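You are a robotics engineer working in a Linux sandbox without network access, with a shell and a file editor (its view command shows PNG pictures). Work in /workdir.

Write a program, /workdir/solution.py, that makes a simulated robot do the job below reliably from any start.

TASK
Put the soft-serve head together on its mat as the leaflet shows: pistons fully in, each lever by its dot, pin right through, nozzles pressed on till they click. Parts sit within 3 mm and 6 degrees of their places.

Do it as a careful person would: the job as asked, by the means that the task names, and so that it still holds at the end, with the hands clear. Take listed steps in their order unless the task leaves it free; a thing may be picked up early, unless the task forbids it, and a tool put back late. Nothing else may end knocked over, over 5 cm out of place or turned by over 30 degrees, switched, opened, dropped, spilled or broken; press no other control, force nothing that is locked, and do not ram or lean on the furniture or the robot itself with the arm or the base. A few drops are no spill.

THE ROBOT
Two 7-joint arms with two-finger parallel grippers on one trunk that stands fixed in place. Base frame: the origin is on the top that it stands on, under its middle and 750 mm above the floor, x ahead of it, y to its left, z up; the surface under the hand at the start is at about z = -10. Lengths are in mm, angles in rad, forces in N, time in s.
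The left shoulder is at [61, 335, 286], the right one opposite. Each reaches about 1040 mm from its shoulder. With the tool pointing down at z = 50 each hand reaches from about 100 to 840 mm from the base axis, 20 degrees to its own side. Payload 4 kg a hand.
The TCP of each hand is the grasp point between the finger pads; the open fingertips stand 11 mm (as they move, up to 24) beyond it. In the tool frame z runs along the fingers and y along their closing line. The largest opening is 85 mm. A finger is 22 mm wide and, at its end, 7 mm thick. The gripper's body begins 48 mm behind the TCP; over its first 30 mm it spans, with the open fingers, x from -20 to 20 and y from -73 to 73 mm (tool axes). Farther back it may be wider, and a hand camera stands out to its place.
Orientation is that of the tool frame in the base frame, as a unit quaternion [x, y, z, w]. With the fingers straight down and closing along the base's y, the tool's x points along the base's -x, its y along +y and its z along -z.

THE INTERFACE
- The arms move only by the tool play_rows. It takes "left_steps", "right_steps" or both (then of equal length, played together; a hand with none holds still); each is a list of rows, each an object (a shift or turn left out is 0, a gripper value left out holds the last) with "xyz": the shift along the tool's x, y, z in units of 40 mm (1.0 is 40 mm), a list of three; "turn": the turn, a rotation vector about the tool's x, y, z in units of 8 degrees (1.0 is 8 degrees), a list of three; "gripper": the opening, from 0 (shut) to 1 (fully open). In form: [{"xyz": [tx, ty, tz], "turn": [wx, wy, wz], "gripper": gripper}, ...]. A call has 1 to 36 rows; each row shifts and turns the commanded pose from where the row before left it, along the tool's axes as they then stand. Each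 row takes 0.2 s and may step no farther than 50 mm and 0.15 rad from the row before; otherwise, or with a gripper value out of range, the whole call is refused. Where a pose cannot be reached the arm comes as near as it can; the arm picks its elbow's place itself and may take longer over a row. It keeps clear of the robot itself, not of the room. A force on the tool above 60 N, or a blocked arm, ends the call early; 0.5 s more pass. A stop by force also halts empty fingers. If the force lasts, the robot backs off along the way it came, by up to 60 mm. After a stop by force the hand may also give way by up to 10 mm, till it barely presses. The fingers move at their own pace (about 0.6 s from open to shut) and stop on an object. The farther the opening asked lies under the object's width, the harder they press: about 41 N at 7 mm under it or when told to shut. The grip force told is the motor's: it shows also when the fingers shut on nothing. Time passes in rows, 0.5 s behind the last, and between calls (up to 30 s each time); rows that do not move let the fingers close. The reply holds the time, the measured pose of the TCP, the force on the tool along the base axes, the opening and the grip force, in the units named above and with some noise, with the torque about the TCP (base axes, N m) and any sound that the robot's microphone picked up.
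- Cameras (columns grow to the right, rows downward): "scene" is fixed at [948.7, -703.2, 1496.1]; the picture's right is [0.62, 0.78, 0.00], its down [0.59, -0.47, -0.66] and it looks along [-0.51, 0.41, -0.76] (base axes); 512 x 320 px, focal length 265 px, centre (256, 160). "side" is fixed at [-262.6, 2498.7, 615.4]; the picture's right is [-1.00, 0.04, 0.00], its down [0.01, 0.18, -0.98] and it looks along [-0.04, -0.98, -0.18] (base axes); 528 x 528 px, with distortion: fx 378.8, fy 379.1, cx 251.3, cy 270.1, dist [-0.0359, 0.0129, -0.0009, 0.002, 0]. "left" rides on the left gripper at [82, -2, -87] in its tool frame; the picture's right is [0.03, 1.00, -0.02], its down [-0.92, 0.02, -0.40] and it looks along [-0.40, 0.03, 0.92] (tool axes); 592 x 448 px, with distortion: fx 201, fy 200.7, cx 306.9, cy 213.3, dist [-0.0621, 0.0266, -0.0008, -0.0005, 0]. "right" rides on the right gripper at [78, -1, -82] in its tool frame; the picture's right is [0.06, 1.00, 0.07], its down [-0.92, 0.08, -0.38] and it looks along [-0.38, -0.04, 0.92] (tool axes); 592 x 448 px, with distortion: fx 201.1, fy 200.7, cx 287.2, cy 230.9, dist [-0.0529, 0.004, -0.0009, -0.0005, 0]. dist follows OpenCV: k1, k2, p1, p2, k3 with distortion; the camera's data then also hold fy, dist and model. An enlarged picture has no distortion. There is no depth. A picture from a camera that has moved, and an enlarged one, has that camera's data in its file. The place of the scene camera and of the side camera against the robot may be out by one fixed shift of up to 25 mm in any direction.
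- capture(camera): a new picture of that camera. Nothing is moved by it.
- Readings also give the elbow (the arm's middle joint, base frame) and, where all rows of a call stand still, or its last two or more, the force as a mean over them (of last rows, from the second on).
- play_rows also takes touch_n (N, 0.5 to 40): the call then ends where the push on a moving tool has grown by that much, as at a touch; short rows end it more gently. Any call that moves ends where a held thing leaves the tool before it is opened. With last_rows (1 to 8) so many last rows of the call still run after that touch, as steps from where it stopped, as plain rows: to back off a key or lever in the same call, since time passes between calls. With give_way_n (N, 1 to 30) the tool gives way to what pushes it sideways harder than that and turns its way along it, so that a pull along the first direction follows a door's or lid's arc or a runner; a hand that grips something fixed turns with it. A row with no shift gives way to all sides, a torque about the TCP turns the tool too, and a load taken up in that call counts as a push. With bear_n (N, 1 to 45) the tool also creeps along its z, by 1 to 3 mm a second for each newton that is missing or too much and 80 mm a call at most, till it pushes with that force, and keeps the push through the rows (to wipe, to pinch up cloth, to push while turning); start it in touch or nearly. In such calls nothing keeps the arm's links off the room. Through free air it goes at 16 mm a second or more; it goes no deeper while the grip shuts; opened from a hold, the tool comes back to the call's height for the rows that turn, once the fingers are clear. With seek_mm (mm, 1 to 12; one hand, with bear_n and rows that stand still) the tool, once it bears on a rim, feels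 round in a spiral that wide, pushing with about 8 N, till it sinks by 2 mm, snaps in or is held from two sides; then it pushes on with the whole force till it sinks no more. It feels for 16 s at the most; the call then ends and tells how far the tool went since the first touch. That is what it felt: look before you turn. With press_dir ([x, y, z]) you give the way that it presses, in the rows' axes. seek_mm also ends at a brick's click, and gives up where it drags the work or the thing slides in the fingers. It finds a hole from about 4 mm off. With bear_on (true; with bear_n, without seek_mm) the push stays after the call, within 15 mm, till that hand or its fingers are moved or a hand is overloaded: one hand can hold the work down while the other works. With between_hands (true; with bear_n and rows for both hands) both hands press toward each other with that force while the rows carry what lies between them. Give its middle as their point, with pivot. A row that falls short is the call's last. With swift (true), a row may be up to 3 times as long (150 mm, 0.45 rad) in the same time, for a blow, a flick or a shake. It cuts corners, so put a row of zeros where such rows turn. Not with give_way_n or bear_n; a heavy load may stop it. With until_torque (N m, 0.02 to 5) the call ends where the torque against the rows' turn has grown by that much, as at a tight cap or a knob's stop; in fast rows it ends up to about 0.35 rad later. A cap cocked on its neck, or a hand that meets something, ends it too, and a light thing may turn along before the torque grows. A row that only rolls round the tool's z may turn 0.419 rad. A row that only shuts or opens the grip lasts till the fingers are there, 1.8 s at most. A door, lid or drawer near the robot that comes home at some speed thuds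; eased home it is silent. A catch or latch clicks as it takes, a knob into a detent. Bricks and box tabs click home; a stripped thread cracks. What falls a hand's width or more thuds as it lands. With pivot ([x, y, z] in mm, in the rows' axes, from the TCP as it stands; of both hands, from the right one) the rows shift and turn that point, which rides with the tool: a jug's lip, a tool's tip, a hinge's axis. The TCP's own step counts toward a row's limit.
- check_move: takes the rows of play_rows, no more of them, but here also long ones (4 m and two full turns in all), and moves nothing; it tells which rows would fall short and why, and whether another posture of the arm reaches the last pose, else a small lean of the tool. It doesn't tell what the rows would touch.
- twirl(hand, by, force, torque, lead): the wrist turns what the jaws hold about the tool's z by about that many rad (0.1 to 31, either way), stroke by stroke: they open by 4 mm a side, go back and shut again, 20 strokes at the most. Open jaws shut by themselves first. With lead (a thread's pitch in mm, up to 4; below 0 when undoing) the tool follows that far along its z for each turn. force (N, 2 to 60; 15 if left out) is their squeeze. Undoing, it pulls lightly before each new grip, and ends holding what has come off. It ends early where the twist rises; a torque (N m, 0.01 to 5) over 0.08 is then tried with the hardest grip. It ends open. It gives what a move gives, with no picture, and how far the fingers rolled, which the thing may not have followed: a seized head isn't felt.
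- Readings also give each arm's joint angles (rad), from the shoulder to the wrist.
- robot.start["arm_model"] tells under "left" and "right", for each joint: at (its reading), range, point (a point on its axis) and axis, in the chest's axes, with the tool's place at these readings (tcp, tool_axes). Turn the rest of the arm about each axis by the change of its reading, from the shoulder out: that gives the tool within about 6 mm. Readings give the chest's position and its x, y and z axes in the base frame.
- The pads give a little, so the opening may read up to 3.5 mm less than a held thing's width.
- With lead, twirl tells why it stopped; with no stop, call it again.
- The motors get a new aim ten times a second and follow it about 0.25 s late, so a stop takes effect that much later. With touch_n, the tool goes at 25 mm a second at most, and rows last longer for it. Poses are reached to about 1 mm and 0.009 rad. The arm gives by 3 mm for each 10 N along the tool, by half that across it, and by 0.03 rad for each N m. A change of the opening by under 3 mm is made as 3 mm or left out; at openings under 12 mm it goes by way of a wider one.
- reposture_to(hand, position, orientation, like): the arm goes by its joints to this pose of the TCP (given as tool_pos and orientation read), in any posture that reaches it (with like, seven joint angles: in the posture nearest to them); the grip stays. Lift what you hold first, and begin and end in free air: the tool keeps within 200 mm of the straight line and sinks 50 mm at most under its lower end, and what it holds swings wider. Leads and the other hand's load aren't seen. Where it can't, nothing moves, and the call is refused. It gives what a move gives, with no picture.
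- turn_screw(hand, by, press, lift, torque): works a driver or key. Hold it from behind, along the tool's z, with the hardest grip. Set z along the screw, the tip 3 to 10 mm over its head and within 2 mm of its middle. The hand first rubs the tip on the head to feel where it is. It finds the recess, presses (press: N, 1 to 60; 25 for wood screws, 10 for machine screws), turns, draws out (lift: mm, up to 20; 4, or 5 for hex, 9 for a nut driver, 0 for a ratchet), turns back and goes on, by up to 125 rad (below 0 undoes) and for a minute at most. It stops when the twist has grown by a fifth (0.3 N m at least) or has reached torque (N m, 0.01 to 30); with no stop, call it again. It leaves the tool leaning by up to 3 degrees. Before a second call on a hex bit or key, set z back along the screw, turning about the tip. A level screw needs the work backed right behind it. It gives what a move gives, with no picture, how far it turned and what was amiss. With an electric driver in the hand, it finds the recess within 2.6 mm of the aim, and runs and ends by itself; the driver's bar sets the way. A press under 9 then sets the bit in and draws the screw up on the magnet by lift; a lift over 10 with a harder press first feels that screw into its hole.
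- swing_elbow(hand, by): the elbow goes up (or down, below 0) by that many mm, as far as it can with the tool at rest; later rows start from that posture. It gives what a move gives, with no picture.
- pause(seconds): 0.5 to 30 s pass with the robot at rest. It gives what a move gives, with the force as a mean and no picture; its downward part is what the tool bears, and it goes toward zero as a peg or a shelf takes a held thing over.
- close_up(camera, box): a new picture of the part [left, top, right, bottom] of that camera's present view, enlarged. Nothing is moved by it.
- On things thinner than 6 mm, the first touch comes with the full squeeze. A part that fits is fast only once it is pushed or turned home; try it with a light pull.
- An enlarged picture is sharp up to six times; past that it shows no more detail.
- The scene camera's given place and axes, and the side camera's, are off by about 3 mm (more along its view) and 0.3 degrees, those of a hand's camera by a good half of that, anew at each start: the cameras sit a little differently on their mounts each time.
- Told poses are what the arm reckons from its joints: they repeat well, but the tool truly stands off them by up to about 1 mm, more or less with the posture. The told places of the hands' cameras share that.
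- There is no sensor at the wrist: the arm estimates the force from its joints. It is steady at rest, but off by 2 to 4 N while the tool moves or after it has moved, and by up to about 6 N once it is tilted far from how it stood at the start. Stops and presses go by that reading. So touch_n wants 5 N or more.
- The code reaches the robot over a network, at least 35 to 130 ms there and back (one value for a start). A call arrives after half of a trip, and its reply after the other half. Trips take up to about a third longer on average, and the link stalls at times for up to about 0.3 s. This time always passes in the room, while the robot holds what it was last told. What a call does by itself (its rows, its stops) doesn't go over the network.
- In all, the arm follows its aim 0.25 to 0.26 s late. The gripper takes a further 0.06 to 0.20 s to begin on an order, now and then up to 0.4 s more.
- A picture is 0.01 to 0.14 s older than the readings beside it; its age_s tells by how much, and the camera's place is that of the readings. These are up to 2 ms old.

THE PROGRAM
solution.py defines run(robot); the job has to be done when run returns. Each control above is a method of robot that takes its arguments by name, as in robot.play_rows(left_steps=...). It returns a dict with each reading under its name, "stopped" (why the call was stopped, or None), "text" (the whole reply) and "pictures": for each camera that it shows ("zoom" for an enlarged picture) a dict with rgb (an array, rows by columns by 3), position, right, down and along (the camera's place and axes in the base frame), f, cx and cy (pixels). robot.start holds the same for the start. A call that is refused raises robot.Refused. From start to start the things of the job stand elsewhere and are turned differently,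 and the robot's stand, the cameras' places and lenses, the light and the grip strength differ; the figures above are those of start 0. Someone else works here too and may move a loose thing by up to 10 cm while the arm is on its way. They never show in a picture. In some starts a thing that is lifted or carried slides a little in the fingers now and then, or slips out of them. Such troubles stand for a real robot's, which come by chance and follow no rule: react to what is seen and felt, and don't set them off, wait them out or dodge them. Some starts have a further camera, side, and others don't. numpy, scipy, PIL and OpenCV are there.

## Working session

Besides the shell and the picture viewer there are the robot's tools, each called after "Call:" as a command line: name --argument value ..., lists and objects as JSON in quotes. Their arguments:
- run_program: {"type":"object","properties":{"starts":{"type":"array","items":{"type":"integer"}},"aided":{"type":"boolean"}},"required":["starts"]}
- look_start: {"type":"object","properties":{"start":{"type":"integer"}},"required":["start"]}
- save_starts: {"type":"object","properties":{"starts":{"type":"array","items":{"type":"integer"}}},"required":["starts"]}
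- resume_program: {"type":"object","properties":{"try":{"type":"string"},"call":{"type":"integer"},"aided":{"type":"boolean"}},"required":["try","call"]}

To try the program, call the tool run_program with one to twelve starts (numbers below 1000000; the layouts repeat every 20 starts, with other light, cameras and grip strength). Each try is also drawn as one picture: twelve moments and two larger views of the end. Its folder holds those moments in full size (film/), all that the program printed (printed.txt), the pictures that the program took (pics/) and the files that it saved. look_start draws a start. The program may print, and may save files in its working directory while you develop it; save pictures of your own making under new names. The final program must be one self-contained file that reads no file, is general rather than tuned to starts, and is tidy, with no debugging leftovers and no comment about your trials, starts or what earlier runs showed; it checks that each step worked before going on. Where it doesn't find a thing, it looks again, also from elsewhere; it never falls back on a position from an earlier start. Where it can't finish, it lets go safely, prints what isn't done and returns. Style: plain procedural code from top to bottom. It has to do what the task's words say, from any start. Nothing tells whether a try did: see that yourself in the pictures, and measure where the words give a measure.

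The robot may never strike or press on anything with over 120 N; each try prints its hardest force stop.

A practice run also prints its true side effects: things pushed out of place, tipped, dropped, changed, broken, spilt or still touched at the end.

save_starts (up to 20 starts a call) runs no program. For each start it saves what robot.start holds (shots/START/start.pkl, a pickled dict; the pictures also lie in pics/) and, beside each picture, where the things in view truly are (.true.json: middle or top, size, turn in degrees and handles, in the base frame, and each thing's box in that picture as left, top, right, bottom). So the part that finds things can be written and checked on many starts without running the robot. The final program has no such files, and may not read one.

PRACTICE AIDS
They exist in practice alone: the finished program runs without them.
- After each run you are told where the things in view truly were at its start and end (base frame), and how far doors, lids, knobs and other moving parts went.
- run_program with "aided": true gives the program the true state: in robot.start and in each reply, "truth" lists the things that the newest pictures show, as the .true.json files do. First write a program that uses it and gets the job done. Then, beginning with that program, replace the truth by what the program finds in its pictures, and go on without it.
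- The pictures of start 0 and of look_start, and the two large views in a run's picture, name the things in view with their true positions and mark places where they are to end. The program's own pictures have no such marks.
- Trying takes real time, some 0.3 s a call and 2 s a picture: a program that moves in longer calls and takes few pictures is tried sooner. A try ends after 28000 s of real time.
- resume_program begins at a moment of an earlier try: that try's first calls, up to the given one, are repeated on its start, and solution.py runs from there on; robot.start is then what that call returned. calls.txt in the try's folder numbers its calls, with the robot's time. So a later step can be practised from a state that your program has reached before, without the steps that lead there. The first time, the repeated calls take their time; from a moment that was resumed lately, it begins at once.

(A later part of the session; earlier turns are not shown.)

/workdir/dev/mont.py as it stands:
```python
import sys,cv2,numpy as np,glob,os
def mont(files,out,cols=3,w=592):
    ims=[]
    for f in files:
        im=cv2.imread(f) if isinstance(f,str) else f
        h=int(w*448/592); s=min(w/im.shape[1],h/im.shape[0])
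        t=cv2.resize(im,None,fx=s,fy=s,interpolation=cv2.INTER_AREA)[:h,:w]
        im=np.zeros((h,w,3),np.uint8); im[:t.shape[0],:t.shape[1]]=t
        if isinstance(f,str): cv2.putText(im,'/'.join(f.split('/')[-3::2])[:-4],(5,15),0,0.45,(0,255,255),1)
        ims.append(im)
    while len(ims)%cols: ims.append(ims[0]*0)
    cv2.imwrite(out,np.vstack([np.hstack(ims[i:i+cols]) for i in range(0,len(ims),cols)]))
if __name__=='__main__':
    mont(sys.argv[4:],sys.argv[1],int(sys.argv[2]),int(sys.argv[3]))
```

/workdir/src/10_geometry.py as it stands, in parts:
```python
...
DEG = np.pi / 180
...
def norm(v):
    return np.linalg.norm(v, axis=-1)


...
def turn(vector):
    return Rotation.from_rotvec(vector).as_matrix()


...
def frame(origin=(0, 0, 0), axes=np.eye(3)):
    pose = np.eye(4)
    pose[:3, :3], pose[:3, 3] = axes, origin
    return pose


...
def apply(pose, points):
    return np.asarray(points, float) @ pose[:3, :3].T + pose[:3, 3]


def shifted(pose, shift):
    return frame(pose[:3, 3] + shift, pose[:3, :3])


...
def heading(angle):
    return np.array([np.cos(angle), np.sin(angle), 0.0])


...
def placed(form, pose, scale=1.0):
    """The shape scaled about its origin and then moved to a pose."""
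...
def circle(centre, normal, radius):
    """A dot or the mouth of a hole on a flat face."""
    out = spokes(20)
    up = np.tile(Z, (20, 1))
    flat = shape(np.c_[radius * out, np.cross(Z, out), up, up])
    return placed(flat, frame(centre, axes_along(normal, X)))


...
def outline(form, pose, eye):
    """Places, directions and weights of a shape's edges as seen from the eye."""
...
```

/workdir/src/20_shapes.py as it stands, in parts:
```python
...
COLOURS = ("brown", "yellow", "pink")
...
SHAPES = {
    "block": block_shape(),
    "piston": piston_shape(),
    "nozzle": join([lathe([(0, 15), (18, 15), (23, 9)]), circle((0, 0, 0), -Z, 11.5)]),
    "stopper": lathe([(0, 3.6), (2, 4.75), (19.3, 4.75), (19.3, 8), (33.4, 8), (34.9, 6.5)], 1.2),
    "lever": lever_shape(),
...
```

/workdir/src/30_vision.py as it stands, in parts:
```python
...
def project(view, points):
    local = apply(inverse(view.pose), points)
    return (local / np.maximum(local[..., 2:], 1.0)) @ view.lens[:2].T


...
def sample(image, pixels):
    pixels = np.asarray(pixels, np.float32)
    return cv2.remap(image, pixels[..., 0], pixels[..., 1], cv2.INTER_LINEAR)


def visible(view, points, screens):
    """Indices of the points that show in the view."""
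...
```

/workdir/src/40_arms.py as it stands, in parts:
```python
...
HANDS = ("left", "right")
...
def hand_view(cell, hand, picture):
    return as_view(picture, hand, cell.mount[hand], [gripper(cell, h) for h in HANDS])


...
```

Call:
run_program --starts '[0,2,3,7,9,10,11,13,14,15,19,37]' --aided true

```text
start 0: the program ran to its end; ended at 72 s after 62 calls; force stops 0; side effects: none; picture: runs/011_start0/film.png
truly, at the start (base frame, mm): piston middle [423.0, 436.0, 16.0], turned 57.0 degrees; piston middle [384.0, 376.0, 16.0], turned -123.0 degrees; piston middle [345.0, 316.0, 16.0], turned -123.0 degrees; pivot pin middle [297.0, 431.0, 16.0], turned -33.0 degrees; brown lever middle [561.0, -207.0, -2.0], turned -57.0 degrees; yellow lever middle [842.0, -96.0, 8.0], turned 9.0 degrees; pink lever middle [638.0, -81.0, 17.0], turned 17.0 degrees; air bleed stopper middle [771.0, 23.0, 17.0], turned -102.0 degrees; air bleed stopper middle [713.0, -128.0, 17.0], turned -39.0 degrees; star nozzle middle [703.0, 49.0, 18.0], turned 27.0 degrees; star nozzle middle [639.0, 17.0, 18.0], turned -25.0 degrees; star nozzle middle [575.0, -16.0, 18.0], turned -90.0 degrees; piston drying board middle [356.0, 394.0, 4.0], turned 147.0 degrees; blue napkin middle [275.0, -458.0, 7.0], its own corners [[397.0, -472.0, -9.0], [357.0, -387.0, -9.0], [183.0, -504.0, -9.0], [329.0, -508.0, 15.0]], 25% lying open; dispenser block middle [508.0, 138.0, 29.0], turned 34.0 degrees; rubber bar mat middle [496.0, 155.0, -7.0], turned 124.0 degrees
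truly, at the end (base frame, mm): piston middle [423.0, 436.0, 16.0], turned 57.0 degrees; piston middle [384.0, 376.0, 16.0], turned -123.0 degrees; piston middle [345.0, 316.0, 16.0], turned -123.0 degrees; pivot pin middle [297.0, 431.0, 16.0], turned -33.0 degrees; brown lever middle [561.0, -207.0, -2.0], turned -57.0 degrees; yellow lever middle [842.0, -96.0, 8.0], turned 9.0 degrees; pink lever middle [638.0, -81.0, 17.0], turned 17.0 degrees; star nozzle middle [703.0, 49.0, 18.0], turned 27.0 degrees; star nozzle middle [639.0, 17.0, 18.0], turned -25.0 degrees; star nozzle middle [575.0, -16.0, 18.0], turned -90.0 degrees; piston drying board middle [356.0, 394.0, 4.0], turned 147.0 degrees; dispenser block middle [508.0, 138.0, 29.0], turned 34.0 degrees; rubber bar mat middle [496.0, 155.0, -7.0], turned 124.0 degrees; soft-serve head leaflet middle [288.0, -30.0, 123.0], turned 129.0 degrees
done 70.6 2.164590839

start 2: the program ran to its end; ended at 70 s after 61 calls; force stops 0; side effects: none; picture: runs/011_start2/film.png
truly, at the start (base frame, mm): piston middle [757.0, 359.0, 27.0], turned -9.0 degrees; piston middle [677.0, 371.0, 27.0], turned -9.0 degrees; piston middle [598.0, 383.0, 27.0], turned -9.0 degrees; pivot pin middle [694.0, 485.0, 27.0], turned -99.0 degrees; brown lever middle [496.0, -116.0, 17.0], turned -165.0 degrees; yellow lever middle [585.0, -168.0, 29.0], turned -104.0 degrees; pink lever middle [604.0, -142.0, 62.0], turned -6.0 degrees; air bleed stopper middle [683.0, -243.0, 28.0], turned -42.0 degrees; air bleed stopper middle [587.0, -246.0, 28.0], turned -60.0 degrees; star nozzle middle [696.0, -73.0, 29.0], turned 71.0 degrees; star nozzle middle [616.0, -64.0, 29.0], turned -6.0 degrees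; star nozzle middle [536.0, -55.0, 29.0], turned 76.0 degrees; soft-serve head leaflet middle [347.0, 276.0, 131.0], turned 76.0 degrees; lever drying board middle [605.0, -134.0, 20.0], turned 84.0 degrees; dispenser block middle [609.0, 128.0, 40.0], turned -7.0 degrees; rubber bar mat middle [612.0, 149.0, 1.0], turned 83.0 degrees
truly, at the end (base frame, mm): piston middle [757.0, 359.0, 27.0], turned -9.0 degrees; piston middle [677.0, 371.0, 27.0], turned -9.0 degrees; piston middle [598.0, 383.0, 27.0], turned -9.0 degrees; pivot pin middle [694.0, 485.0, 27.0], turned -99.0 degrees; brown lever middle [496.0, -116.0, 17.0], turned -165.0 degrees; yellow lever middle [585.0, -168.0, 29.0], turned -104.0 degrees; pink lever middle [604.0, -142.0, 62.0], turned -6.0 degrees; air bleed stopper middle [683.0, -243.0, 28.0], turned -42.0 degrees; air bleed stopper middle [587.0, -246.0, 28.0], turned -60.0 degrees; star nozzle middle [696.0, -73.0, 29.0], turned 71.0 degrees; star nozzle middle [616.0, -64.0, 29.0], turned -6.0 degrees; star nozzle middle [536.0, -55.0, 29.0], turned 76.0 degrees; dispenser block middle [609.0, 128.0, 40.0], turned -7.0 degrees; piston drying board middle [684.0, 408.0, 14.0], turned 81.0 degrees; rubber bar mat middle [612.0, 149.0, 1.0], turned 83.0 degrees; soft-serve head leaflet middle [347.0, 276.0, 131.0], turned 76.0 degrees
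done 68.2 3.514472162

start 3: the program ran to its end; ended at 67 s after 61 calls; force stops 0; side effects: none; picture: runs/011_start3/film.png
truly, at the start (base frame, mm): piston middle [705.0, 426.0, 22.0], turned 155.0 degrees; piston middle [635.0, 459.0, 22.0], turned 155.0 degrees; piston middle [566.0, 491.0, 22.0], turned 155.0 degrees; pivot pin middle [680.0, 559.0, 22.0], turned -115.0 degrees; brown lever middle [492.0, -128.0, 13.0], turned 53.0 degrees; yellow lever middle [696.0, -218.0, 10.0], turned 30.0 degrees; pink lever middle [620.0, -91.0, 55.0], turned -13.0 degrees; air bleed stopper middle [745.0, -196.0, 12.0], turned -76.0 degrees; air bleed stopper middle [480.0, -200.0, 12.0], turned -67.0 degrees; star nozzle middle [708.0, -33.0, 24.0], turned -89.0 degrees; star nozzle middle [633.0, -17.0, 24.0], turned -13.0 degrees; star nozzle middle [559.0, 0.0, 24.0], turned -73.0 degrees; lever drying board middle [622.0, -83.0, 15.0], turned 77.0 degrees; soft-serve head leaflet middle [312.0, 195.0, 127.0], turned 84.0 degrees; dispenser block middle [591.0, 168.0, 35.0], turned -3.0 degrees; rubber bar mat middle [592.0, 188.0, -2.0], turned 87.0 degrees
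truly, at the end (base frame, mm): piston middle [705.0, 426.0, 22.0], turned 155.0 degrees; piston middle [635.0, 459.0, 22.0], turned 155.0 degrees; piston middle [566.0, 491.0, 22.0], turned 155.0 degrees; pivot pin middle [680.0, 559.0, 22.0], turned -115.0 degrees; brown lever middle [492.0, -128.0, 13.0], turned 53.0 degrees; yellow lever middle [696.0, -218.0, 10.0], turned 30.0 degrees; pink lever middle [620.0, -91.0, 55.0], turned -13.0 degrees; air bleed stopper middle [745.0, -196.0, 12.0], turned -76.0 degrees; air bleed stopper middle [480.0, -200.0, 12.0], turned -67.0 degrees; star nozzle middle [708.0, -33.0, 24.0], turned -89.0 degrees; star nozzle middle [633.0, -17.0, 24.0], turned -13.0 degrees; star nozzle middle [559.0, 0.0, 24.0], turned -73.0 degrees; dispenser block middle [591.0, 168.0, 35.0], turned -3.0 degrees; rubber bar mat middle [592.0, 188.0, -2.0], turned 87.0 degrees; piston drying board middle [650.0, 491.0, 9.0], turned 65.0 degrees; soft-serve head leaflet middle [312.0, 195.0, 127.0], turned 84.0 degrees
done 65.9 2.013282757

start 7: the program ran to its end; ended at 72 s after 61 calls; force stops 0; side effects: none; picture: runs/011_start7/film.png
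truly, at the start (base frame, mm): piston middle [620.0, 31.0, 25.0], turned -9.0 degrees; piston middle [546.0, 43.0, 25.0], turned -9.0 degrees; piston middle [472.0, 55.0, 25.0], turned -9.0 degrees; pivot pin middle [563.0, 148.0, 25.0], turned 81.0 degrees; brown lever middle [349.0, -508.0, 13.0], turned 78.0 degrees; yellow lever middle [569.0, -618.0, 6.0], turned 83.0 degrees; pink lever middle [546.0, -519.0, 27.0], turned 59.0 degrees; air bleed stopper middle [640.0, -530.0, 16.0], turned 179.0 degrees; air bleed stopper middle [437.0, -548.0, 16.0], turned -36.0 degrees; star nozzle middle [594.0, -406.0, 27.0], turned -20.0 degrees; star nozzle middle [524.0, -379.0, 27.0], turned -103.0 degrees; star nozzle middle [453.0, -353.0, 27.0], turned -87.0 degrees; dispenser block middle [500.0, -180.0, 39.0], turned -6.0 degrees; soft-serve head leaflet middle [240.0, -63.0, 131.0], turned 74.0 degrees; rubber bar mat middle [503.0, -160.0, 2.0], turned 84.0 degrees; piston drying board middle [552.0, 77.0, 13.0], turned 81.0 degrees
truly, at the end (base frame, mm): piston middle [620.0, 31.0, 25.0], turned -9.0 degrees; piston middle [546.0, 43.0, 25.0], turned -9.0 degrees; piston middle [472.0, 55.0, 25.0], turned -9.0 degrees; pivot pin middle [563.0, 148.0, 25.0], turned 81.0 degrees; yellow lever middle [569.0, -618.0, 6.0], turned 83.0 degrees; pink lever middle [546.0, -519.0, 27.0], turned 59.0 degrees; star nozzle middle [594.0, -406.0, 27.0], turned -20.0 degrees; dispenser block middle [500.0, -180.0, 39.0], turned -6.0 degrees; rubber bar mat middle [503.0, -160.0, 2.0], turned 84.0 degrees; soft-serve head leaflet middle [240.0, -63.0, 131.0], turned 74.0 degrees; piston drying board middle [552.0, 77.0, 13.0], turned 81.0 degrees; lever drying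 board middle [504.0, -442.0, 18.0], turned 70.0 degrees
done 70.3 2.06311725

start 9: the program ran to its end; ended at 78 s after 62 calls; force stops 0; side effects: none; picture: runs/011_start9/film.png
truly, at the start (base frame, mm): piston middle [652.0, 182.0, 22.0], turned 161.0 degrees; piston middle [579.0, 207.0, 22.0], turned 161.0 degrees; piston middle [506.0, 233.0, 22.0], turned 161.0 degrees; pivot pin middle [614.0, 312.0, 22.0], turned -109.0 degrees; brown lever middle [567.0, -395.0, 13.0], turned -154.0 degrees; yellow lever middle [713.0, -403.0, 24.0], turned -157.0 degrees; pink lever middle [624.0, -358.0, 13.0], turned 28.0 degrees; air bleed stopper middle [502.0, -429.0, 23.0], turned 160.0 degrees; air bleed stopper middle [644.0, -338.0, 13.0], turned -150.0 degrees; star nozzle middle [655.0, -289.0, 24.0], turned 10.0 degrees; star nozzle middle [579.0, -303.0, 24.0], turned 10.0 degrees; star nozzle middle [503.0, -317.0, 24.0], turned 2.0 degrees; dispenser block middle [553.0, -97.0, 36.0], turned 3.0 degrees; piston drying board middle [590.0, 241.0, 9.0], turned 71.0 degrees; soft-serve head leaflet middle [273.0, -111.0, 127.0], turned 97.0 degrees; lever drying board middle [594.0, -369.0, 15.0], turned 100.0 degrees
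truly, at the end (base frame, mm): piston middle [652.0, 182.0, 22.0], turned 161.0 degrees; piston middle [579.0, 207.0, 22.0], turned 161.0 degrees; piston middle [506.0, 233.0, 22.0], turned 161.0 degrees; pivot pin middle [614.0, 312.0, 22.0], turned -109.0 degrees; brown lever middle [567.0, -395.0, 13.0], turned -154.0 degrees; yellow lever middle [713.0, -403.0, 24.0], turned -157.0 degrees; pink lever middle [624.0, -358.0, 13.0], turned 28.0 degrees; air bleed stopper middle [502.0, -429.0, 23.0], turned 160.0 degrees; air bleed stopper middle [644.0, -338.0, 13.0], turned -150.0 degrees; star nozzle middle [655.0, -289.0, 24.0], turned 10.0 degrees; star nozzle middle [579.0, -303.0, 24.0], turned 10.0 degrees; star nozzle middle [503.0, -317.0, 24.0], turned 2.0 degrees; dispenser block middle [553.0, -97.0, 36.0], turned 3.0 degrees; rubber bar mat middle [552.0, -76.0, -3.0], turned 93.0 degrees; piston drying board middle [590.0, 241.0, 9.0], turned 71.0 degrees; soft-serve head leaflet middle [273.0, -111.0, 127.0], turned 97.0 degrees
done 76.6 2.274886577

start 10: the program ran to its end; ended at 64 s after 62 calls; force stops 0; side effects: none; picture: runs/011_start10/film.png
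truly, at the start (base frame, mm): piston middle [670.0, 210.0, 26.0], turned 175.0 degrees; piston middle [595.0, 217.0, 26.0], turned 175.0 degrees; piston middle [518.0, 222.0, 26.0], turned -5.0 degrees; pivot pin middle [602.0, 324.0, 26.0], turned -95.0 degrees; brown lever middle [583.0, -403.0, 17.0], turned -143.0 degrees; yellow lever middle [757.0, -433.0, 17.0], turned -95.0 degrees; pink lever middle [652.0, -379.0, 43.0], turned 105.0 degrees; air bleed stopper middle [787.0, -384.0, 26.0], turned 122.0 degrees; air bleed stopper middle [608.0, -359.0, 26.0], turned -169.0 degrees; star nozzle middle [782.0, -319.0, 27.0], turned -91.0 degrees; star nozzle middle [712.0, -290.0, 27.0], turned -23.0 degrees; star nozzle middle [644.0, -262.0, 27.0], turned 54.0 degrees; soft-serve head leaflet middle [364.0, -157.0, 131.0], turned 103.0 degrees; lever drying board middle [690.0, -352.0, 19.0], turned 67.0 degrees; dispenser block middle [631.0, -58.0, 39.0], turned 6.0 degrees; rubber bar mat middle [629.0, -38.0, 2.0], turned 96.0 degrees
truly, at the end (base frame, mm): piston middle [670.0, 210.0, 26.0], turned 175.0 degrees; piston middle [595.0, 217.0, 26.0], turned 175.0 degrees; piston middle [518.0, 222.0, 26.0], turned -5.0 degrees; pivot pin middle [602.0, 324.0, 26.0], turned -95.0 degrees; brown lever middle [583.0, -403.0, 17.0], turned -143.0 degrees; yellow lever middle [757.0, -433.0, 17.0], turned -95.0 degrees; pink lever middle [652.0, -379.0, 43.0], turned 105.0 degrees; air bleed stopper middle [787.0, -384.0, 26.0], turned 122.0 degrees; air bleed stopper middle [608.0, -359.0, 26.0], turned -169.0 degrees; star nozzle middle [782.0, -319.0, 27.0], turned -91.0 degrees; star nozzle middle [712.0, -290.0, 27.0], turned -23.0 degrees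; star nozzle middle [644.0, -262.0, 27.0], turned 54.0 degrees; dispenser block middle [631.0, -58.0, 39.0], turned 6.0 degrees; piston drying board middle [597.0, 251.0, 13.0], turned 85.0 degrees; rubber bar mat middle [629.0, -38.0, 2.0], turned 96.0 degrees; soft-serve head leaflet middle [364.0, -157.0, 131.0], turned 103.0 degrees
done 63.2 2.293448484

start 11: the program ran to its end; ended at 63 s after 61 calls; force stops 0; side effects: none; picture: runs/011_start11/film.png
truly, at the start (base frame, mm): piston middle [686.0, 216.0, 22.0], turned 144.0 degrees; piston middle [627.0, 259.0, 22.0], turned 144.0 degrees; piston middle [568.0, 302.0, 22.0], turned 144.0 degrees; pivot pin middle [686.0, 343.0, 22.0], turned -126.0 degrees; brown lever middle [684.0, -492.0, 3.0], turned -49.0 degrees; yellow lever middle [788.0, -336.0, 13.0], turned 129.0 degrees; pink lever middle [691.0, -377.0, 13.0], turned -41.0 degrees; air bleed stopper middle [628.0, -428.0, 22.0], turned -36.0 degrees; air bleed stopper middle [830.0, -343.0, 22.0], turned -90.0 degrees; star nozzle middle [705.0, -238.0, 24.0], turned 37.0 degrees; star nozzle middle [646.0, -281.0, 23.0], turned -53.0 degrees; star nozzle middle [589.0, -325.0, 24.0], turned 39.0 degrees; soft-serve head leaflet middle [370.0, -100.0, 128.0], turned 92.0 degrees; dispenser block middle [640.0, -57.0, 35.0], turned 8.0 degrees; lever drying board middle [687.0, -330.0, 15.0], turned 127.0 degrees; piston drying board middle [646.0, 286.0, 10.0], turned 54.0 degrees
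truly, at the end (base frame, mm): piston middle [686.0, 216.0, 22.0], turned 144.0 degrees; piston middle [627.0, 259.0, 22.0], turned 144.0 degrees; piston middle [568.0, 302.0, 22.0], turned 144.0 degrees; pivot pin middle [686.0, 343.0, 22.0], turned -126.0 degrees; brown lever middle [684.0, -492.0, 3.0], turned -49.0 degrees; yellow lever middle [788.0, -336.0, 13.0], turned 129.0 degrees; pink lever middle [691.0, -377.0, 13.0], turned -41.0 degrees; air bleed stopper middle [628.0, -428.0, 22.0], turned -36.0 degrees; air bleed stopper middle [830.0, -343.0, 22.0], turned -90.0 degrees; star nozzle middle [705.0, -238.0, 24.0], turned 37.0 degrees; star nozzle middle [646.0, -281.0, 23.0], turned -53.0 degrees; star nozzle middle [589.0, -325.0, 24.0], turned 39.0 degrees; dispenser block middle [640.0, -57.0, 35.0], turned 8.0 degrees; rubber bar mat middle [637.0, -36.0, -1.0], turned 98.0 degrees; piston drying board middle [646.0, 286.0, 10.0], turned 54.0 degrees; soft-serve head leaflet middle [370.0, -100.0, 128.0], turned 92.0 degrees
done 61.4 2.050051154

start 13: the program ran to its end; ended at 63 s after 63 calls; force stops 0; side effects: none; picture: runs/011_start13/film.png
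truly, at the start (base frame, mm): piston middle [691.0, 230.0, 23.0], turned -169.0 degrees; piston middle [621.0, 216.0, 23.0], turned 11.0 degrees; piston middle [553.0, 203.0, 23.0], turned -169.0 degrees; pivot pin middle [601.0, 315.0, 23.0], turned -79.0 degrees; brown lever middle [711.0, -350.0, 55.0], turned 35.0 degrees; yellow lever middle [782.0, -390.0, 15.0], turned -79.0 degrees; pink lever middle [717.0, -324.0, 24.0], turned -92.0 degrees; air bleed stopper middle [650.0, -350.0, 24.0], turned 52.0 degrees; air bleed stopper middle [701.0, -279.0, 24.0], turned -172.0 degrees; star nozzle middle [787.0, -201.0, 24.0], turned -166.0 degrees; star nozzle middle [717.0, -213.0, 25.0], turned 10.0 degrees; star nozzle middle [648.0, -225.0, 24.0], turned -170.0 degrees; soft-serve head leaflet middle [377.0, -83.0, 130.0], turned 101.0 degrees; lever drying board middle [730.0, -273.0, 17.0], turned 100.0 degrees; dispenser block middle [654.0, -34.0, 35.0], turned 10.0 degrees; piston drying board middle [615.0, 248.0, 11.0], turned 101.0 degrees
truly, at the end (base frame, mm): piston middle [691.0, 230.0, 23.0], turned -169.0 degrees; piston middle [621.0, 216.0, 23.0], turned 11.0 degrees; piston middle [553.0, 203.0, 23.0], turned -169.0 degrees; pivot pin middle [601.0, 315.0, 23.0], turned -79.0 degrees; brown lever middle [711.0, -350.0, 55.0], turned 35.0 degrees; yellow lever middle [782.0, -390.0, 15.0], turned -79.0 degrees; pink lever middle [717.0, -324.0, 24.0], turned -92.0 degrees; air bleed stopper middle [650.0, -350.0, 24.0], turned 52.0 degrees; air bleed stopper middle [701.0, -279.0, 24.0], turned -172.0 degrees; star nozzle middle [787.0, -201.0, 24.0], turned -166.0 degrees; star nozzle middle [717.0, -213.0, 25.0], turned 10.0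 degrees; star nozzle middle [648.0, -225.0, 24.0], turned -170.0 degrees; dispenser block middle [654.0, -34.0, 35.0], turned 10.0 degrees; rubber bar mat middle [650.0, -14.0, 1.0], turned 100.0 degrees; piston drying board middle [615.0, 248.0, 11.0], turned 101.0 degrees; soft-serve head leaflet middle [377.0, -83.0, 130.0], turned 101.0 degrees
done 61.8 2.01103389

start 14: the program ran to its end; ended at 68 s after 61 calls; force stops 0; side effects: none; picture: runs/011_start14/film.png
truly, at the start (base frame, mm): piston middle [401.0, 403.0, 15.0], turned -140.0 degrees; piston middle [347.0, 358.0, 15.0], turned -140.0 degrees; piston middle [294.0, 313.0, 16.0], turned -140.0 degrees; pivot pin middle [282.0, 434.0, 16.0], turned -50.0 degrees; brown lever middle [602.0, -152.0, 7.0], turned 47.0 degrees; yellow lever middle [790.0, 1.0, 4.0], turned -133.0 degrees; pink lever middle [651.0, -109.0, 17.0], turned -45.0 degrees; air bleed stopper middle [760.0, -38.0, 16.0], turned -151.0 degrees; air bleed stopper middle [668.0, -117.0, 16.0], turned -119.0 degrees; star nozzle middle [655.0, 43.0, 17.0], turned 47.0 degrees; star nozzle middle [608.0, -7.0, 17.0], turned -125.0 degrees; star nozzle middle [564.0, -56.0, 17.0], turned 133.0 degrees; piston drying board middle [326.0, 383.0, 4.0], turned 130.0 degrees; dispenser block middle [498.0, 147.0, 28.0], turned 32.0 degrees; rubber bar mat middle [486.0, 165.0, -7.0], turned 122.0 degrees; blue napkin middle [244.0, -440.0, 8.0], its own corners [[365.0, -458.0, -9.0], [329.0, -372.0, -9.0], [150.0, -482.0, -9.0], [296.0, -492.0, 15.0]], 25% lying open
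truly, at the end (base frame, mm): piston middle [401.0, 403.0, 15.0], turned -140.0 degrees; piston middle [347.0, 358.0, 15.0], turned -140.0 degrees; piston middle [294.0, 313.0, 16.0], turned -140.0 degrees; pivot pin middle [282.0, 434.0, 16.0], turned -50.0 degrees; brown lever middle [602.0, -152.0, 7.0], turned 47.0 degrees; yellow lever middle [790.0, 1.0, 4.0], turned -133.0 degrees; pink lever middle [651.0, -109.0, 17.0], turned -45.0 degrees; air bleed stopper middle [760.0, -38.0, 16.0], turned -151.0 degrees; air bleed stopper middle [668.0, -117.0, 16.0], turned -119.0 degrees; star nozzle middle [655.0, 43.0, 17.0], turned 47.0 degrees; star nozzle middle [608.0, -7.0, 17.0], turned -125.0 degrees; star nozzle middle [564.0, -56.0, 17.0], turned 133.0 degrees; piston drying board middle [326.0, 383.0, 4.0], turned 130.0 degrees; soft-serve head leaflet middle [262.0, 7.0, 123.0], turned 122.0 degrees; dispenser block middle [498.0, 147.0, 28.0], turned 32.0 degrees; rubber bar mat middle [486.0, 165.0, -7.0], turned 122.0 degrees
done 67.0 2.022561825

start 15: the program ran to its end; ended at 76 s after 61 calls; force stops 0; side effects: none; picture: runs/011_start15/film.png
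truly, at the start (base frame, mm): piston middle [645.0, 362.0, 22.0], turned 172.0 degrees; piston middle [572.0, 373.0, 23.0], turned 172.0 degrees; piston middle [499.0, 383.0, 22.0], turned 172.0 degrees; pivot pin middle [586.0, 477.0, 23.0], turned -98.0 degrees; brown lever middle [501.0, -299.0, 4.0], turned -144.0 degrees; yellow lever middle [591.0, -232.0, 14.0], turned -161.0 degrees; pink lever middle [484.0, -110.0, 24.0], turned -172.0 degrees; air bleed stopper middle [455.0, -178.0, 23.0], turned 20.0 degrees; air bleed stopper middle [655.0, -219.0, 13.0], turned -149.0 degrees; star nozzle middle [579.0, -91.0, 24.0], turned -9.0 degrees; star nozzle middle [506.0, -79.0, 24.0], turned -60.0 degrees; star nozzle middle [433.0, -67.0, 24.0], turned -9.0 degrees; lever drying board middle [499.0, -143.0, 16.0], turned 81.0 degrees; dispenser block middle [513.0, 100.0, 36.0], turned -11.0 degrees; rubber bar mat middle [517.0, 122.0, -1.0], turned 79.0 degrees; soft-serve head leaflet middle [233.0, 137.0, 129.0], turned 77.0 degrees
truly, at the end (base frame, mm): piston middle [645.0, 362.0, 22.0], turned 172.0 degrees; piston middle [572.0, 373.0, 23.0], turned 172.0 degrees; piston middle [499.0, 383.0, 22.0], turned 172.0 degrees; pivot pin middle [586.0, 477.0, 23.0], turned -98.0 degrees; brown lever middle [501.0, -299.0, 4.0], turned -144.0 degrees; yellow lever middle [591.0, -232.0, 14.0], turned -161.0 degrees; pink lever middle [484.0, -110.0, 24.0], turned -172.0 degrees; air bleed stopper middle [455.0, -178.0, 23.0], turned 20.0 degrees; air bleed stopper middle [655.0, -219.0, 13.0], turned -149.0 degrees; star nozzle middle [579.0, -91.0, 24.0], turned -9.0 degrees; star nozzle middle [506.0, -79.0, 24.0], turned -60.0 degrees; star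 nozzle middle [433.0, -67.0, 24.0], turned -9.0 degrees; dispenser block middle [513.0, 100.0, 36.0], turned -11.0 degrees; rubber bar mat middle [517.0, 122.0, -1.0], turned 79.0 degrees; piston drying board middle [576.0, 407.0, 10.0], turned 82.0 degrees; soft-serve head leaflet middle [233.0, 137.0, 129.0], turned 77.0 degrees
done 75.2 1.950377849

start 19: the program ran to its end; ended at 64 s after 61 calls; force stops 0; side effects: none; picture: runs/011_start19/film.png
truly, at the start (base frame, mm): piston middle [707.0, 124.0, 18.0], turned 171.0 degrees; piston middle [632.0, 137.0, 18.0], turned 171.0 degrees; piston middle [557.0, 149.0, 18.0], turned 171.0 degrees; pivot pin middle [648.0, 245.0, 19.0], turned -99.0 degrees; brown lever middle [567.0, -377.0, 9.0], turned -7.0 degrees; yellow lever middle [777.0, -506.0, 6.0], turned 99.0 degrees; pink lever middle [646.0, -400.0, 9.0], turned -7.0 degrees; air bleed stopper middle [786.0, -399.0, 19.0], turned -14.0 degrees; air bleed stopper middle [617.0, -414.0, 19.0], turned 140.0 degrees; star nozzle middle [768.0, -327.0, 20.0], turned -113.0 degrees; star nozzle middle [692.0, -319.0, 20.0], turned 82.0 degrees; star nozzle middle [617.0, -310.0, 20.0], turned -71.0 degrees; soft-serve head leaflet middle [373.0, -111.0, 124.0], turned 89.0 degrees; piston drying board middle [637.0, 172.0, 6.0], turned 81.0 degrees; red t-shirt middle [118.0, -167.0, 13.0], its own corners (two of the hem, then the upper outer ends) [[167.0, -142.0, -6.0], [115.0, -173.0, -7.0], [83.0, -107.0, -8.0], [167.0, -280.0, -7.0]], the middle of its top edge [74.0, -204.0, -7.0], 22% lying open; dispenser block middle [643.0, -112.0, 32.0], turned 3.0 degrees
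truly, at the end (base frame, mm): piston middle [707.0, 124.0, 18.0], turned 171.0 degrees; piston middle [632.0, 137.0, 18.0], turned 171.0 degrees; piston middle [557.0, 149.0, 18.0], turned 171.0 degrees; pivot pin middle [648.0, 245.0, 19.0], turned -99.0 degrees; brown lever middle [567.0, -377.0, 9.0], turned -7.0 degrees; yellow lever middle [777.0, -506.0, 6.0], turned 99.0 degrees; pink lever middle [646.0, -400.0, 9.0], turned -7.0 degrees; air bleed stopper middle [786.0, -399.0, 19.0], turned -14.0 degrees; air bleed stopper middle [617.0, -414.0, 19.0], turned 140.0 degrees; star nozzle middle [768.0, -327.0, 20.0], turned -113.0 degrees; star nozzle middle [692.0, -319.0, 20.0], turned 82.0 degrees; star nozzle middle [617.0, -310.0, 20.0], turned -71.0 degrees; dispenser block middle [643.0, -112.0, 32.0], turned 3.0 degrees; rubber bar mat middle [642.0, -93.0, -6.0], turned 93.0 degrees; piston drying board middle [637.0, 172.0, 6.0], turned 81.0 degrees; soft-serve head leaflet middle [373.0, -111.0, 124.0], turned 89.0 degrees
done 62.6 1.91194622

start 37: the program ran to its end; ended at 65 s after 61 calls; force stops 0; side effects: none; picture: runs/011_start37/film.png
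truly, at the start (base frame, mm): piston middle [741.0, 371.0, 23.0], turned 164.0 degrees; piston middle [672.0, 390.0, 23.0], turned 164.0 degrees; piston middle [603.0, 410.0, 23.0], turned 164.0 degrees; pivot pin middle [699.0, 490.0, 23.0], turned -106.0 degrees; brown lever middle [440.0, -116.0, 5.0], turned 81.0 degrees; yellow lever middle [766.0, -158.0, 7.0], turned -20.0 degrees; pink lever middle [638.0, -136.0, 15.0], turned 37.0 degrees; air bleed stopper middle [612.0, -255.0, 14.0], turned 127.0 degrees; air bleed stopper middle [831.0, -226.0, 4.0], turned -127.0 degrees; star nozzle middle [702.0, -79.0, 25.0], turned -7.0 degrees; star nozzle middle [630.0, -70.0, 25.0], turned 3.0 degrees; star nozzle middle [558.0, -60.0, 25.0], turned 124.0 degrees; soft-serve head leaflet middle [346.0, 101.0, 130.0], turned 77.0 degrees; lever drying board middle [620.0, -132.0, 17.0], turned 83.0 degrees; dispenser block middle [630.0, 116.0, 36.0], turned -9.0 degrees; piston drying board middle [680.0, 423.0, 12.0], turned 74.0 degrees
truly, at the end (base frame, mm): piston middle [741.0, 371.0, 23.0], turned 164.0 degrees; piston middle [672.0, 390.0, 23.0], turned 164.0 degrees; piston middle [603.0, 410.0, 23.0], turned 164.0 degrees; pivot pin middle [699.0, 490.0, 23.0], turned -106.0 degrees; brown lever middle [440.0, -116.0, 5.0], turned 81.0 degrees; yellow lever middle [766.0, -158.0, 7.0], turned -20.0 degrees; pink lever middle [638.0, -136.0, 15.0], turned 37.0 degrees; air bleed stopper middle [612.0, -255.0, 14.0], turned 127.0 degrees; air bleed stopper middle [831.0, -226.0, 4.0], turned -127.0 degrees; star nozzle middle [702.0, -79.0, 25.0], turned -7.0 degrees; star nozzle middle [630.0, -70.0, 25.0], turned 3.0 degrees; star nozzle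 middle [558.0, -60.0, 25.0], turned 124.0 degrees; piston drying board middle [680.0, 423.0, 12.0], turned 74.0 degrees; dispenser block middle [630.0, 116.0, 36.0], turned -9.0 degrees; rubber bar mat middle [633.0, 136.0, 1.0], turned 81.0 degrees; soft-serve head leaflet middle [346.0, 101.0, 130.0], turned 77.0 degrees
done 63.5 2.988776454
```

```bash
cd /workdir; cat /tmp/mon.txt | paste - - - | awk '{print $1,$4,$NF}' | tr '\n' ';'; df -h /workdir | tail -1; du -sh runs
cat > dev/ds.py <<'E'
import sys,pickle,glob,time; sys.path.insert(0,'/workdir/dev')
for f in sorted(glob.glob('/workdir/src/[1-6]*.py')): exec(compile(open(f).read(),f,'exec'))
from mont import mont
np.set_printoptions(precision=2,suppress=True,linewidth=170)
DS=[0,2,3,7,9,10,11,13,14,15,19,37]
def load(s):
    d=pickle.load(open(f'/workdir/runs/011_start{s}/out.pkl','rb'))
    for l in d['log']: l['pic']['rgb']=cv2.imdecode(l['pic']['rgb'],1)
    return d
def V(l,mount=None):
    c=Record(reading=l['reading'],mount=mount or {h:np.eye(4) for h in HANDS})
    return hand_view(c,l['hand'],l['pic'])
def draw(view,items,im=None,r=14):
    if im is None: im=view.rgb[:,:,::-1].copy()
    for form,pose in items:
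        P,D,W=outline(form,pose,view.pose[:3,3]);P=P[W>0];D=D[W>0];W=W[W>0]
        k=visible(view,P,items)
        for p,w in zip(project(view,P[k]),W[k]):
            cv2.circle(im,tuple(int(x) for x in np.round(p*16)),r,(255,0,255) if w>.5 else (255,128,0),-1,cv2.LINE_AA,4)
    return im
E
python - <<'E'
exec(open('dev/ds.py').read())
ims=[]
for s in DS:
    d=load(s);lf=[t for l in d['log'] for t in (l['truth'] or []) if 'leaflet' in t['name']][0]
    L=frame((*lf['centre'][:2],lf['foot_top_z'][0]),turn(Z*(lf['yaw']-90)*DEG))@frame((80,0,0))
    best=None
    for l in d['log']:
        if l['tag']=='leaflet':
            v=V(l);u,w=np.meshgrid(np.arange(-240,240,1.2),np.arange(330,-30,-1.2))
            P=apply(L@frame(axes=turn(-27*DEG*Y)),np.stack([0*u,u,w],-1))
            im=sample(v.rgb,project(v,P))[:,:,::-1]
            if best is None or im.mean()>best.mean(): best=im
    ims.append(best)
mont(ims,'v/a.png',4,400)
E
```

```text
16:32:57 258 0;16:33:17 229 0;16:33:37 473 9;16:33:57 544 12;16:34:17 777 24;16:34:37 817 24;16:34:57 810 21;16:35:17 841 24;16:35:37 632 12;16:35:57 620 12;16:36:17 543 6;/dev/vda        252G  2.3G   79G   3% /
686M	runs
```

View /workdir/v/a.png

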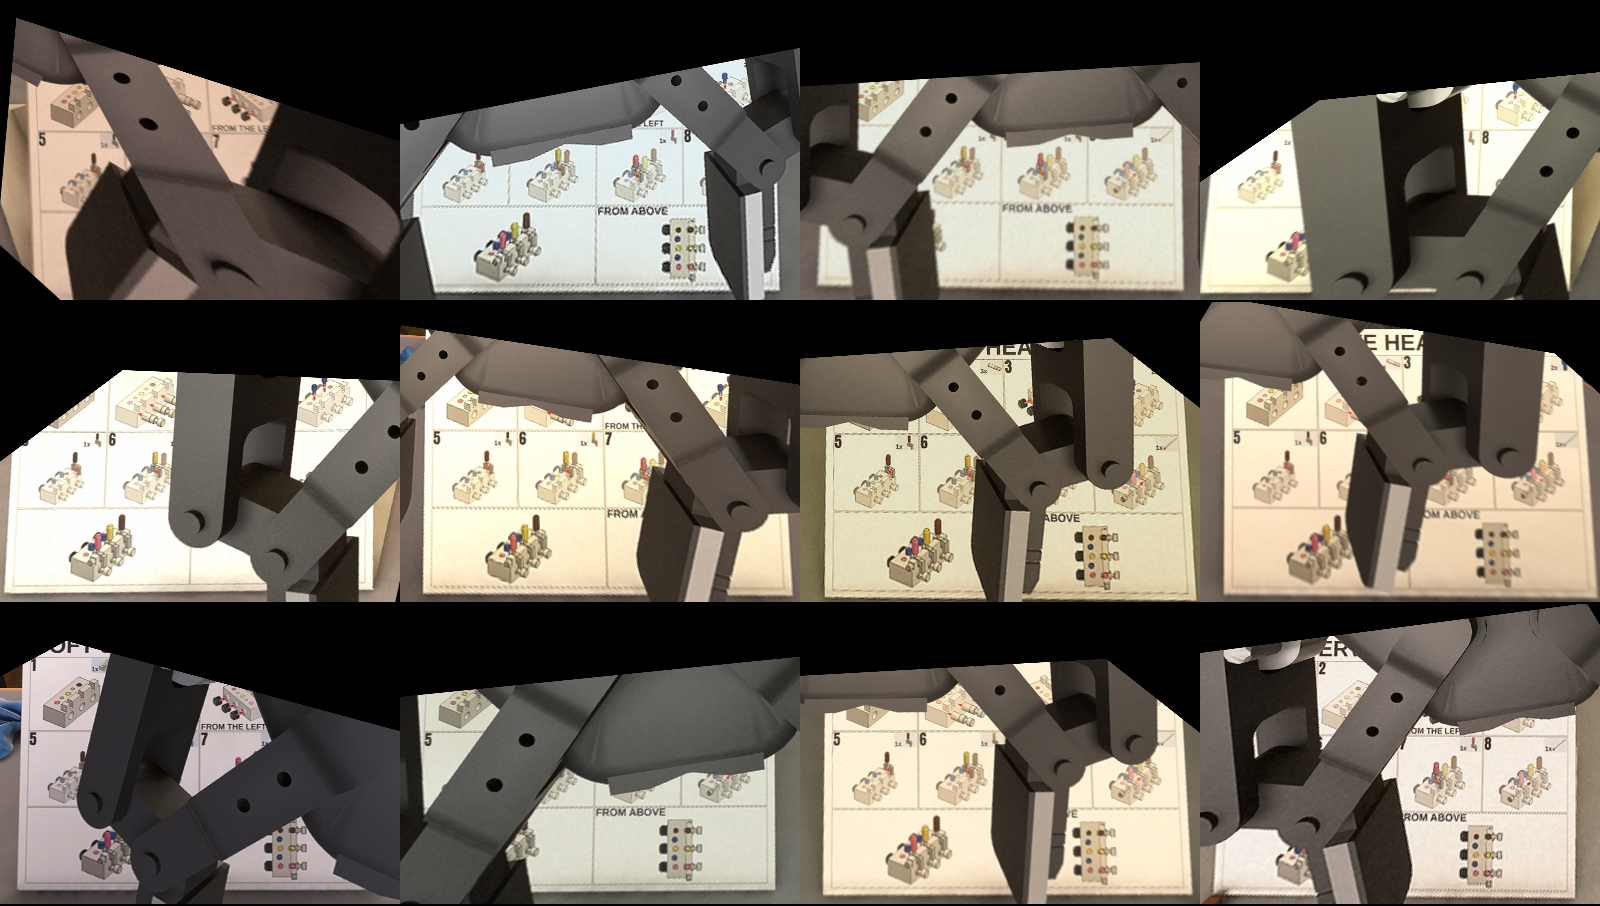

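```bash
cd /workdir && python - <<'E'
exec(open('dev/ds.py').read())
ims=[]
for s in (0,9,14):
    d=load(s)
    for l in d['log']:
        if l['tag'] in('lever area','piston area'): ims.append(V(l).rgb[:,:,::-1])
mont(ims,'v/a.png',4,440)
E
```

```text
(no output)
```

View /workdir/v/a.png

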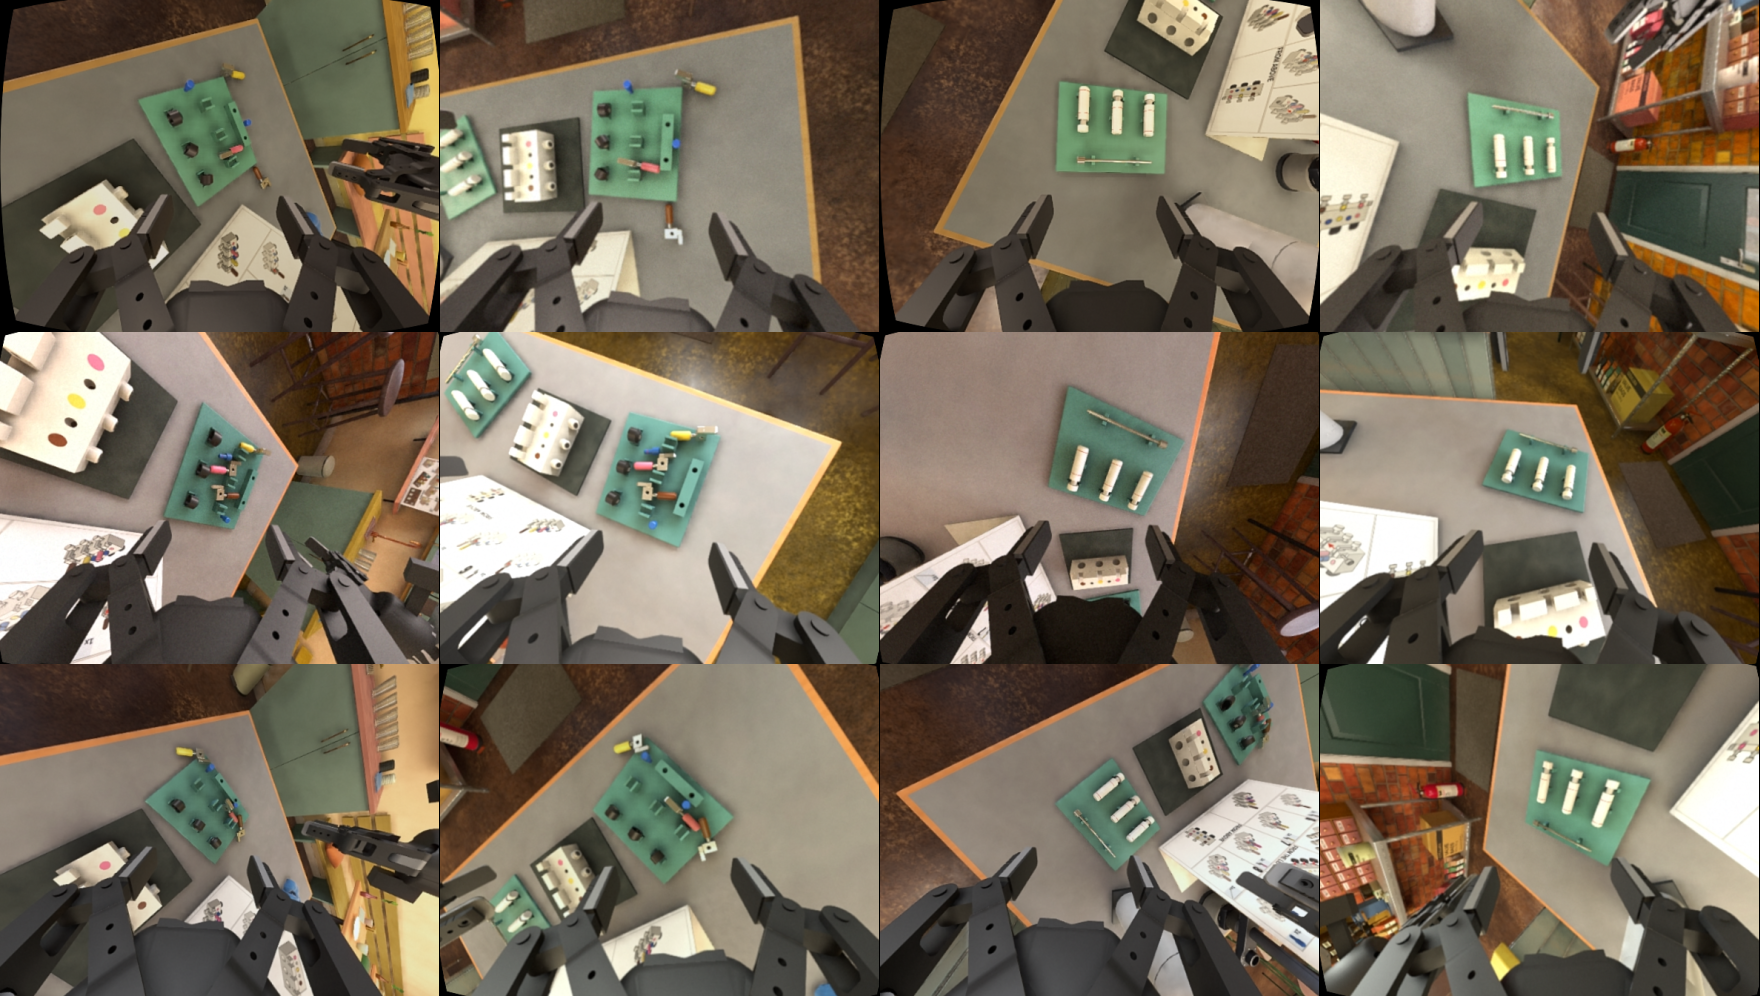

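```bash
cd /workdir && python - <<'E'
exec(open('dev/ds.py').read())
import collections
S=collections.defaultdict(list)
def feat(c):
    l=np.log(c+4.);return np.array([l[0]-l[1],l[2]-l[1],l.mean()])
for s in DS:
    d=load(s);allT=[t for l in d['log'] for t in (l['truth'] or [])]+d['T']
    b=[t for t in allT if 'block' in t['name']][0];sc=b['size'][0]/166
    B=frame(b['centre'],turn(Z*b['yaw']*DEG))@frame((0,6*sc,-34*sc));tz=B[2,3]-6
    for l in d['log']:
        if l['tag'] in('lever area','piston area','over'):
            v=V(l)
            g=np.stack(np.meshgrid(np.arange(400,860,20),np.arange(-550,550,20),[tz]),-1).reshape(-1,3).astype(float)
            g=g[visible(v,g,[])];c=sample(v.rgb,project(v,g)[None])[0].astype(float)
            f=np.array([feat(x) for x in c])
            dens=np.exp(-0.5*(norm((f[:,None]-f)/[.04,.04,.2]))**2).sum(1)*np.exp(-0.5*norm(f[:,:2]/.25)**2)*(f[:,2]>3.9)*(f[:,2]<5.4)
            ref=f[dens.argmax()];S['table'].append(ref)
            P=lambda p:feat(sample(v.rgb,project(v,np.array([p],float))[None])[0,0].astype(float))-ref
            for n,x in zip(COLOURS+('white',),(-52,0,52,26)):
                p=apply(B,np.array([x,-12 if n!='white' else 5,48])*sc)
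                if len(visible(v,p[None],[(placed(SHAPES['block'],np.eye(4),sc),shifted(B,-Z))])) and norm(v.pose[:3,3]-p)<450 : S['dot '+n].append(P(p))
            p=apply(B,(0,-85,0))
            if len(visible(v,p[None],[(SHAPES['block'],B)])): S['mat'].append(P(p))
            if l['tag']=='over' or (l['tag']=='lever area')!=(l['hand']=='right'): continue
            for t in l['truth']:
                n=t['name'];c=np.array(t['centre'])
                if norm(v.pose[:3,3]-c)>450 or not len(visible(v,c[None],[])): continue
                if n.endswith('lever'):
                    o=np.stack(np.meshgrid(*[np.arange(-45,46,2)]*2,[0]),-1).reshape(-1,3)
                    F=np.array([feat(x) for x in sample(cv2.blur(v.rgb,(3,3)),project(v,c+o)[None])[0].astype(float)])-ref
                    w={'brown':(1,-.3,-.4),'yellow':(0.3,-1,.5),'pink':(1,.6,.5)}[n.split()[0]]
                    S[n].append(np.median(F[np.argsort(-F@w)[:70]],0))
                elif n.endswith('stopper'): S[n].append(P(c+8*Z*(t['tilt']<20)))
                elif n.endswith(('nozzle','piston','pin')): S[n].append(P(c))
                elif n.endswith('board'): S['board'].append(P(c*[1,1,0]+(tz+9)*Z+110*heading((t['yaw']+90)*DEG)))
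for k,f in S.items():
    f=np.array(f);print(f'{k:18s}',len(f),np.median(f,0),np.percentile(f,8,0),np.percentile(f,92,0))
E
```

```text
table              72 [ 0.08 -0.07  4.93] [ 0.01 -0.15  4.69] [ 0.14 -0.02  5.2 ]
dot yellow         25 [ 0.   -0.61  0.17] [-0.08 -0.96  0.07] [ 0.1  -0.41  0.43]
dot pink           25 [0.45 0.14 0.14] [0.27 0.04 0.  ] [0.6  0.28 0.37]
dot white          21 [ 0.   -0.07  0.36] [-0.06 -0.14  0.18] [ 0.03 -0.02  0.55]
mat                45 [-0.04 -0.09 -0.79] [-0.08 -0.15 -0.94] [-0.01 -0.05 -0.63]
dot brown          17 [ 0.45 -0.43 -0.52] [ 0.34 -0.63 -0.71] [ 0.61 -0.2  -0.33]
brown lever        12 [ 0.45 -0.3  -0.69] [ 0.42 -0.49 -0.86] [ 0.55 -0.05 -0.44]
yellow lever       12 [ 0.09 -0.86  0.06] [ 0.01 -1.08 -0.18] [ 0.18 -0.46  0.21]
pink lever         12 [ 0.55  0.16 -0.01] [ 0.44  0.02 -0.16] [0.65 0.31 0.32]
air bleed stopper  24 [-0.49  0.5  -0.24] [-0.63  0.42 -0.38] [-0.4   0.7  -0.04]
star nozzle        36 [ 0.05 -0.08 -0.98] [-0.   -0.17 -1.27] [ 0.11  0.04 -0.6 ]
board              24 [-0.33 -0.15 -0.29] [-0.38 -0.21 -0.63] [-0.22 -0.05 -0.02]
piston             36 [-0.03 -0.02  0.49] [-0.13 -0.15  0.35] [0.04 0.11 0.66]
pivot pin          12 [-0.05 -0.12 -0.05] [-0.14 -0.15 -0.21] [ 0.01 -0.01  0.22]
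```

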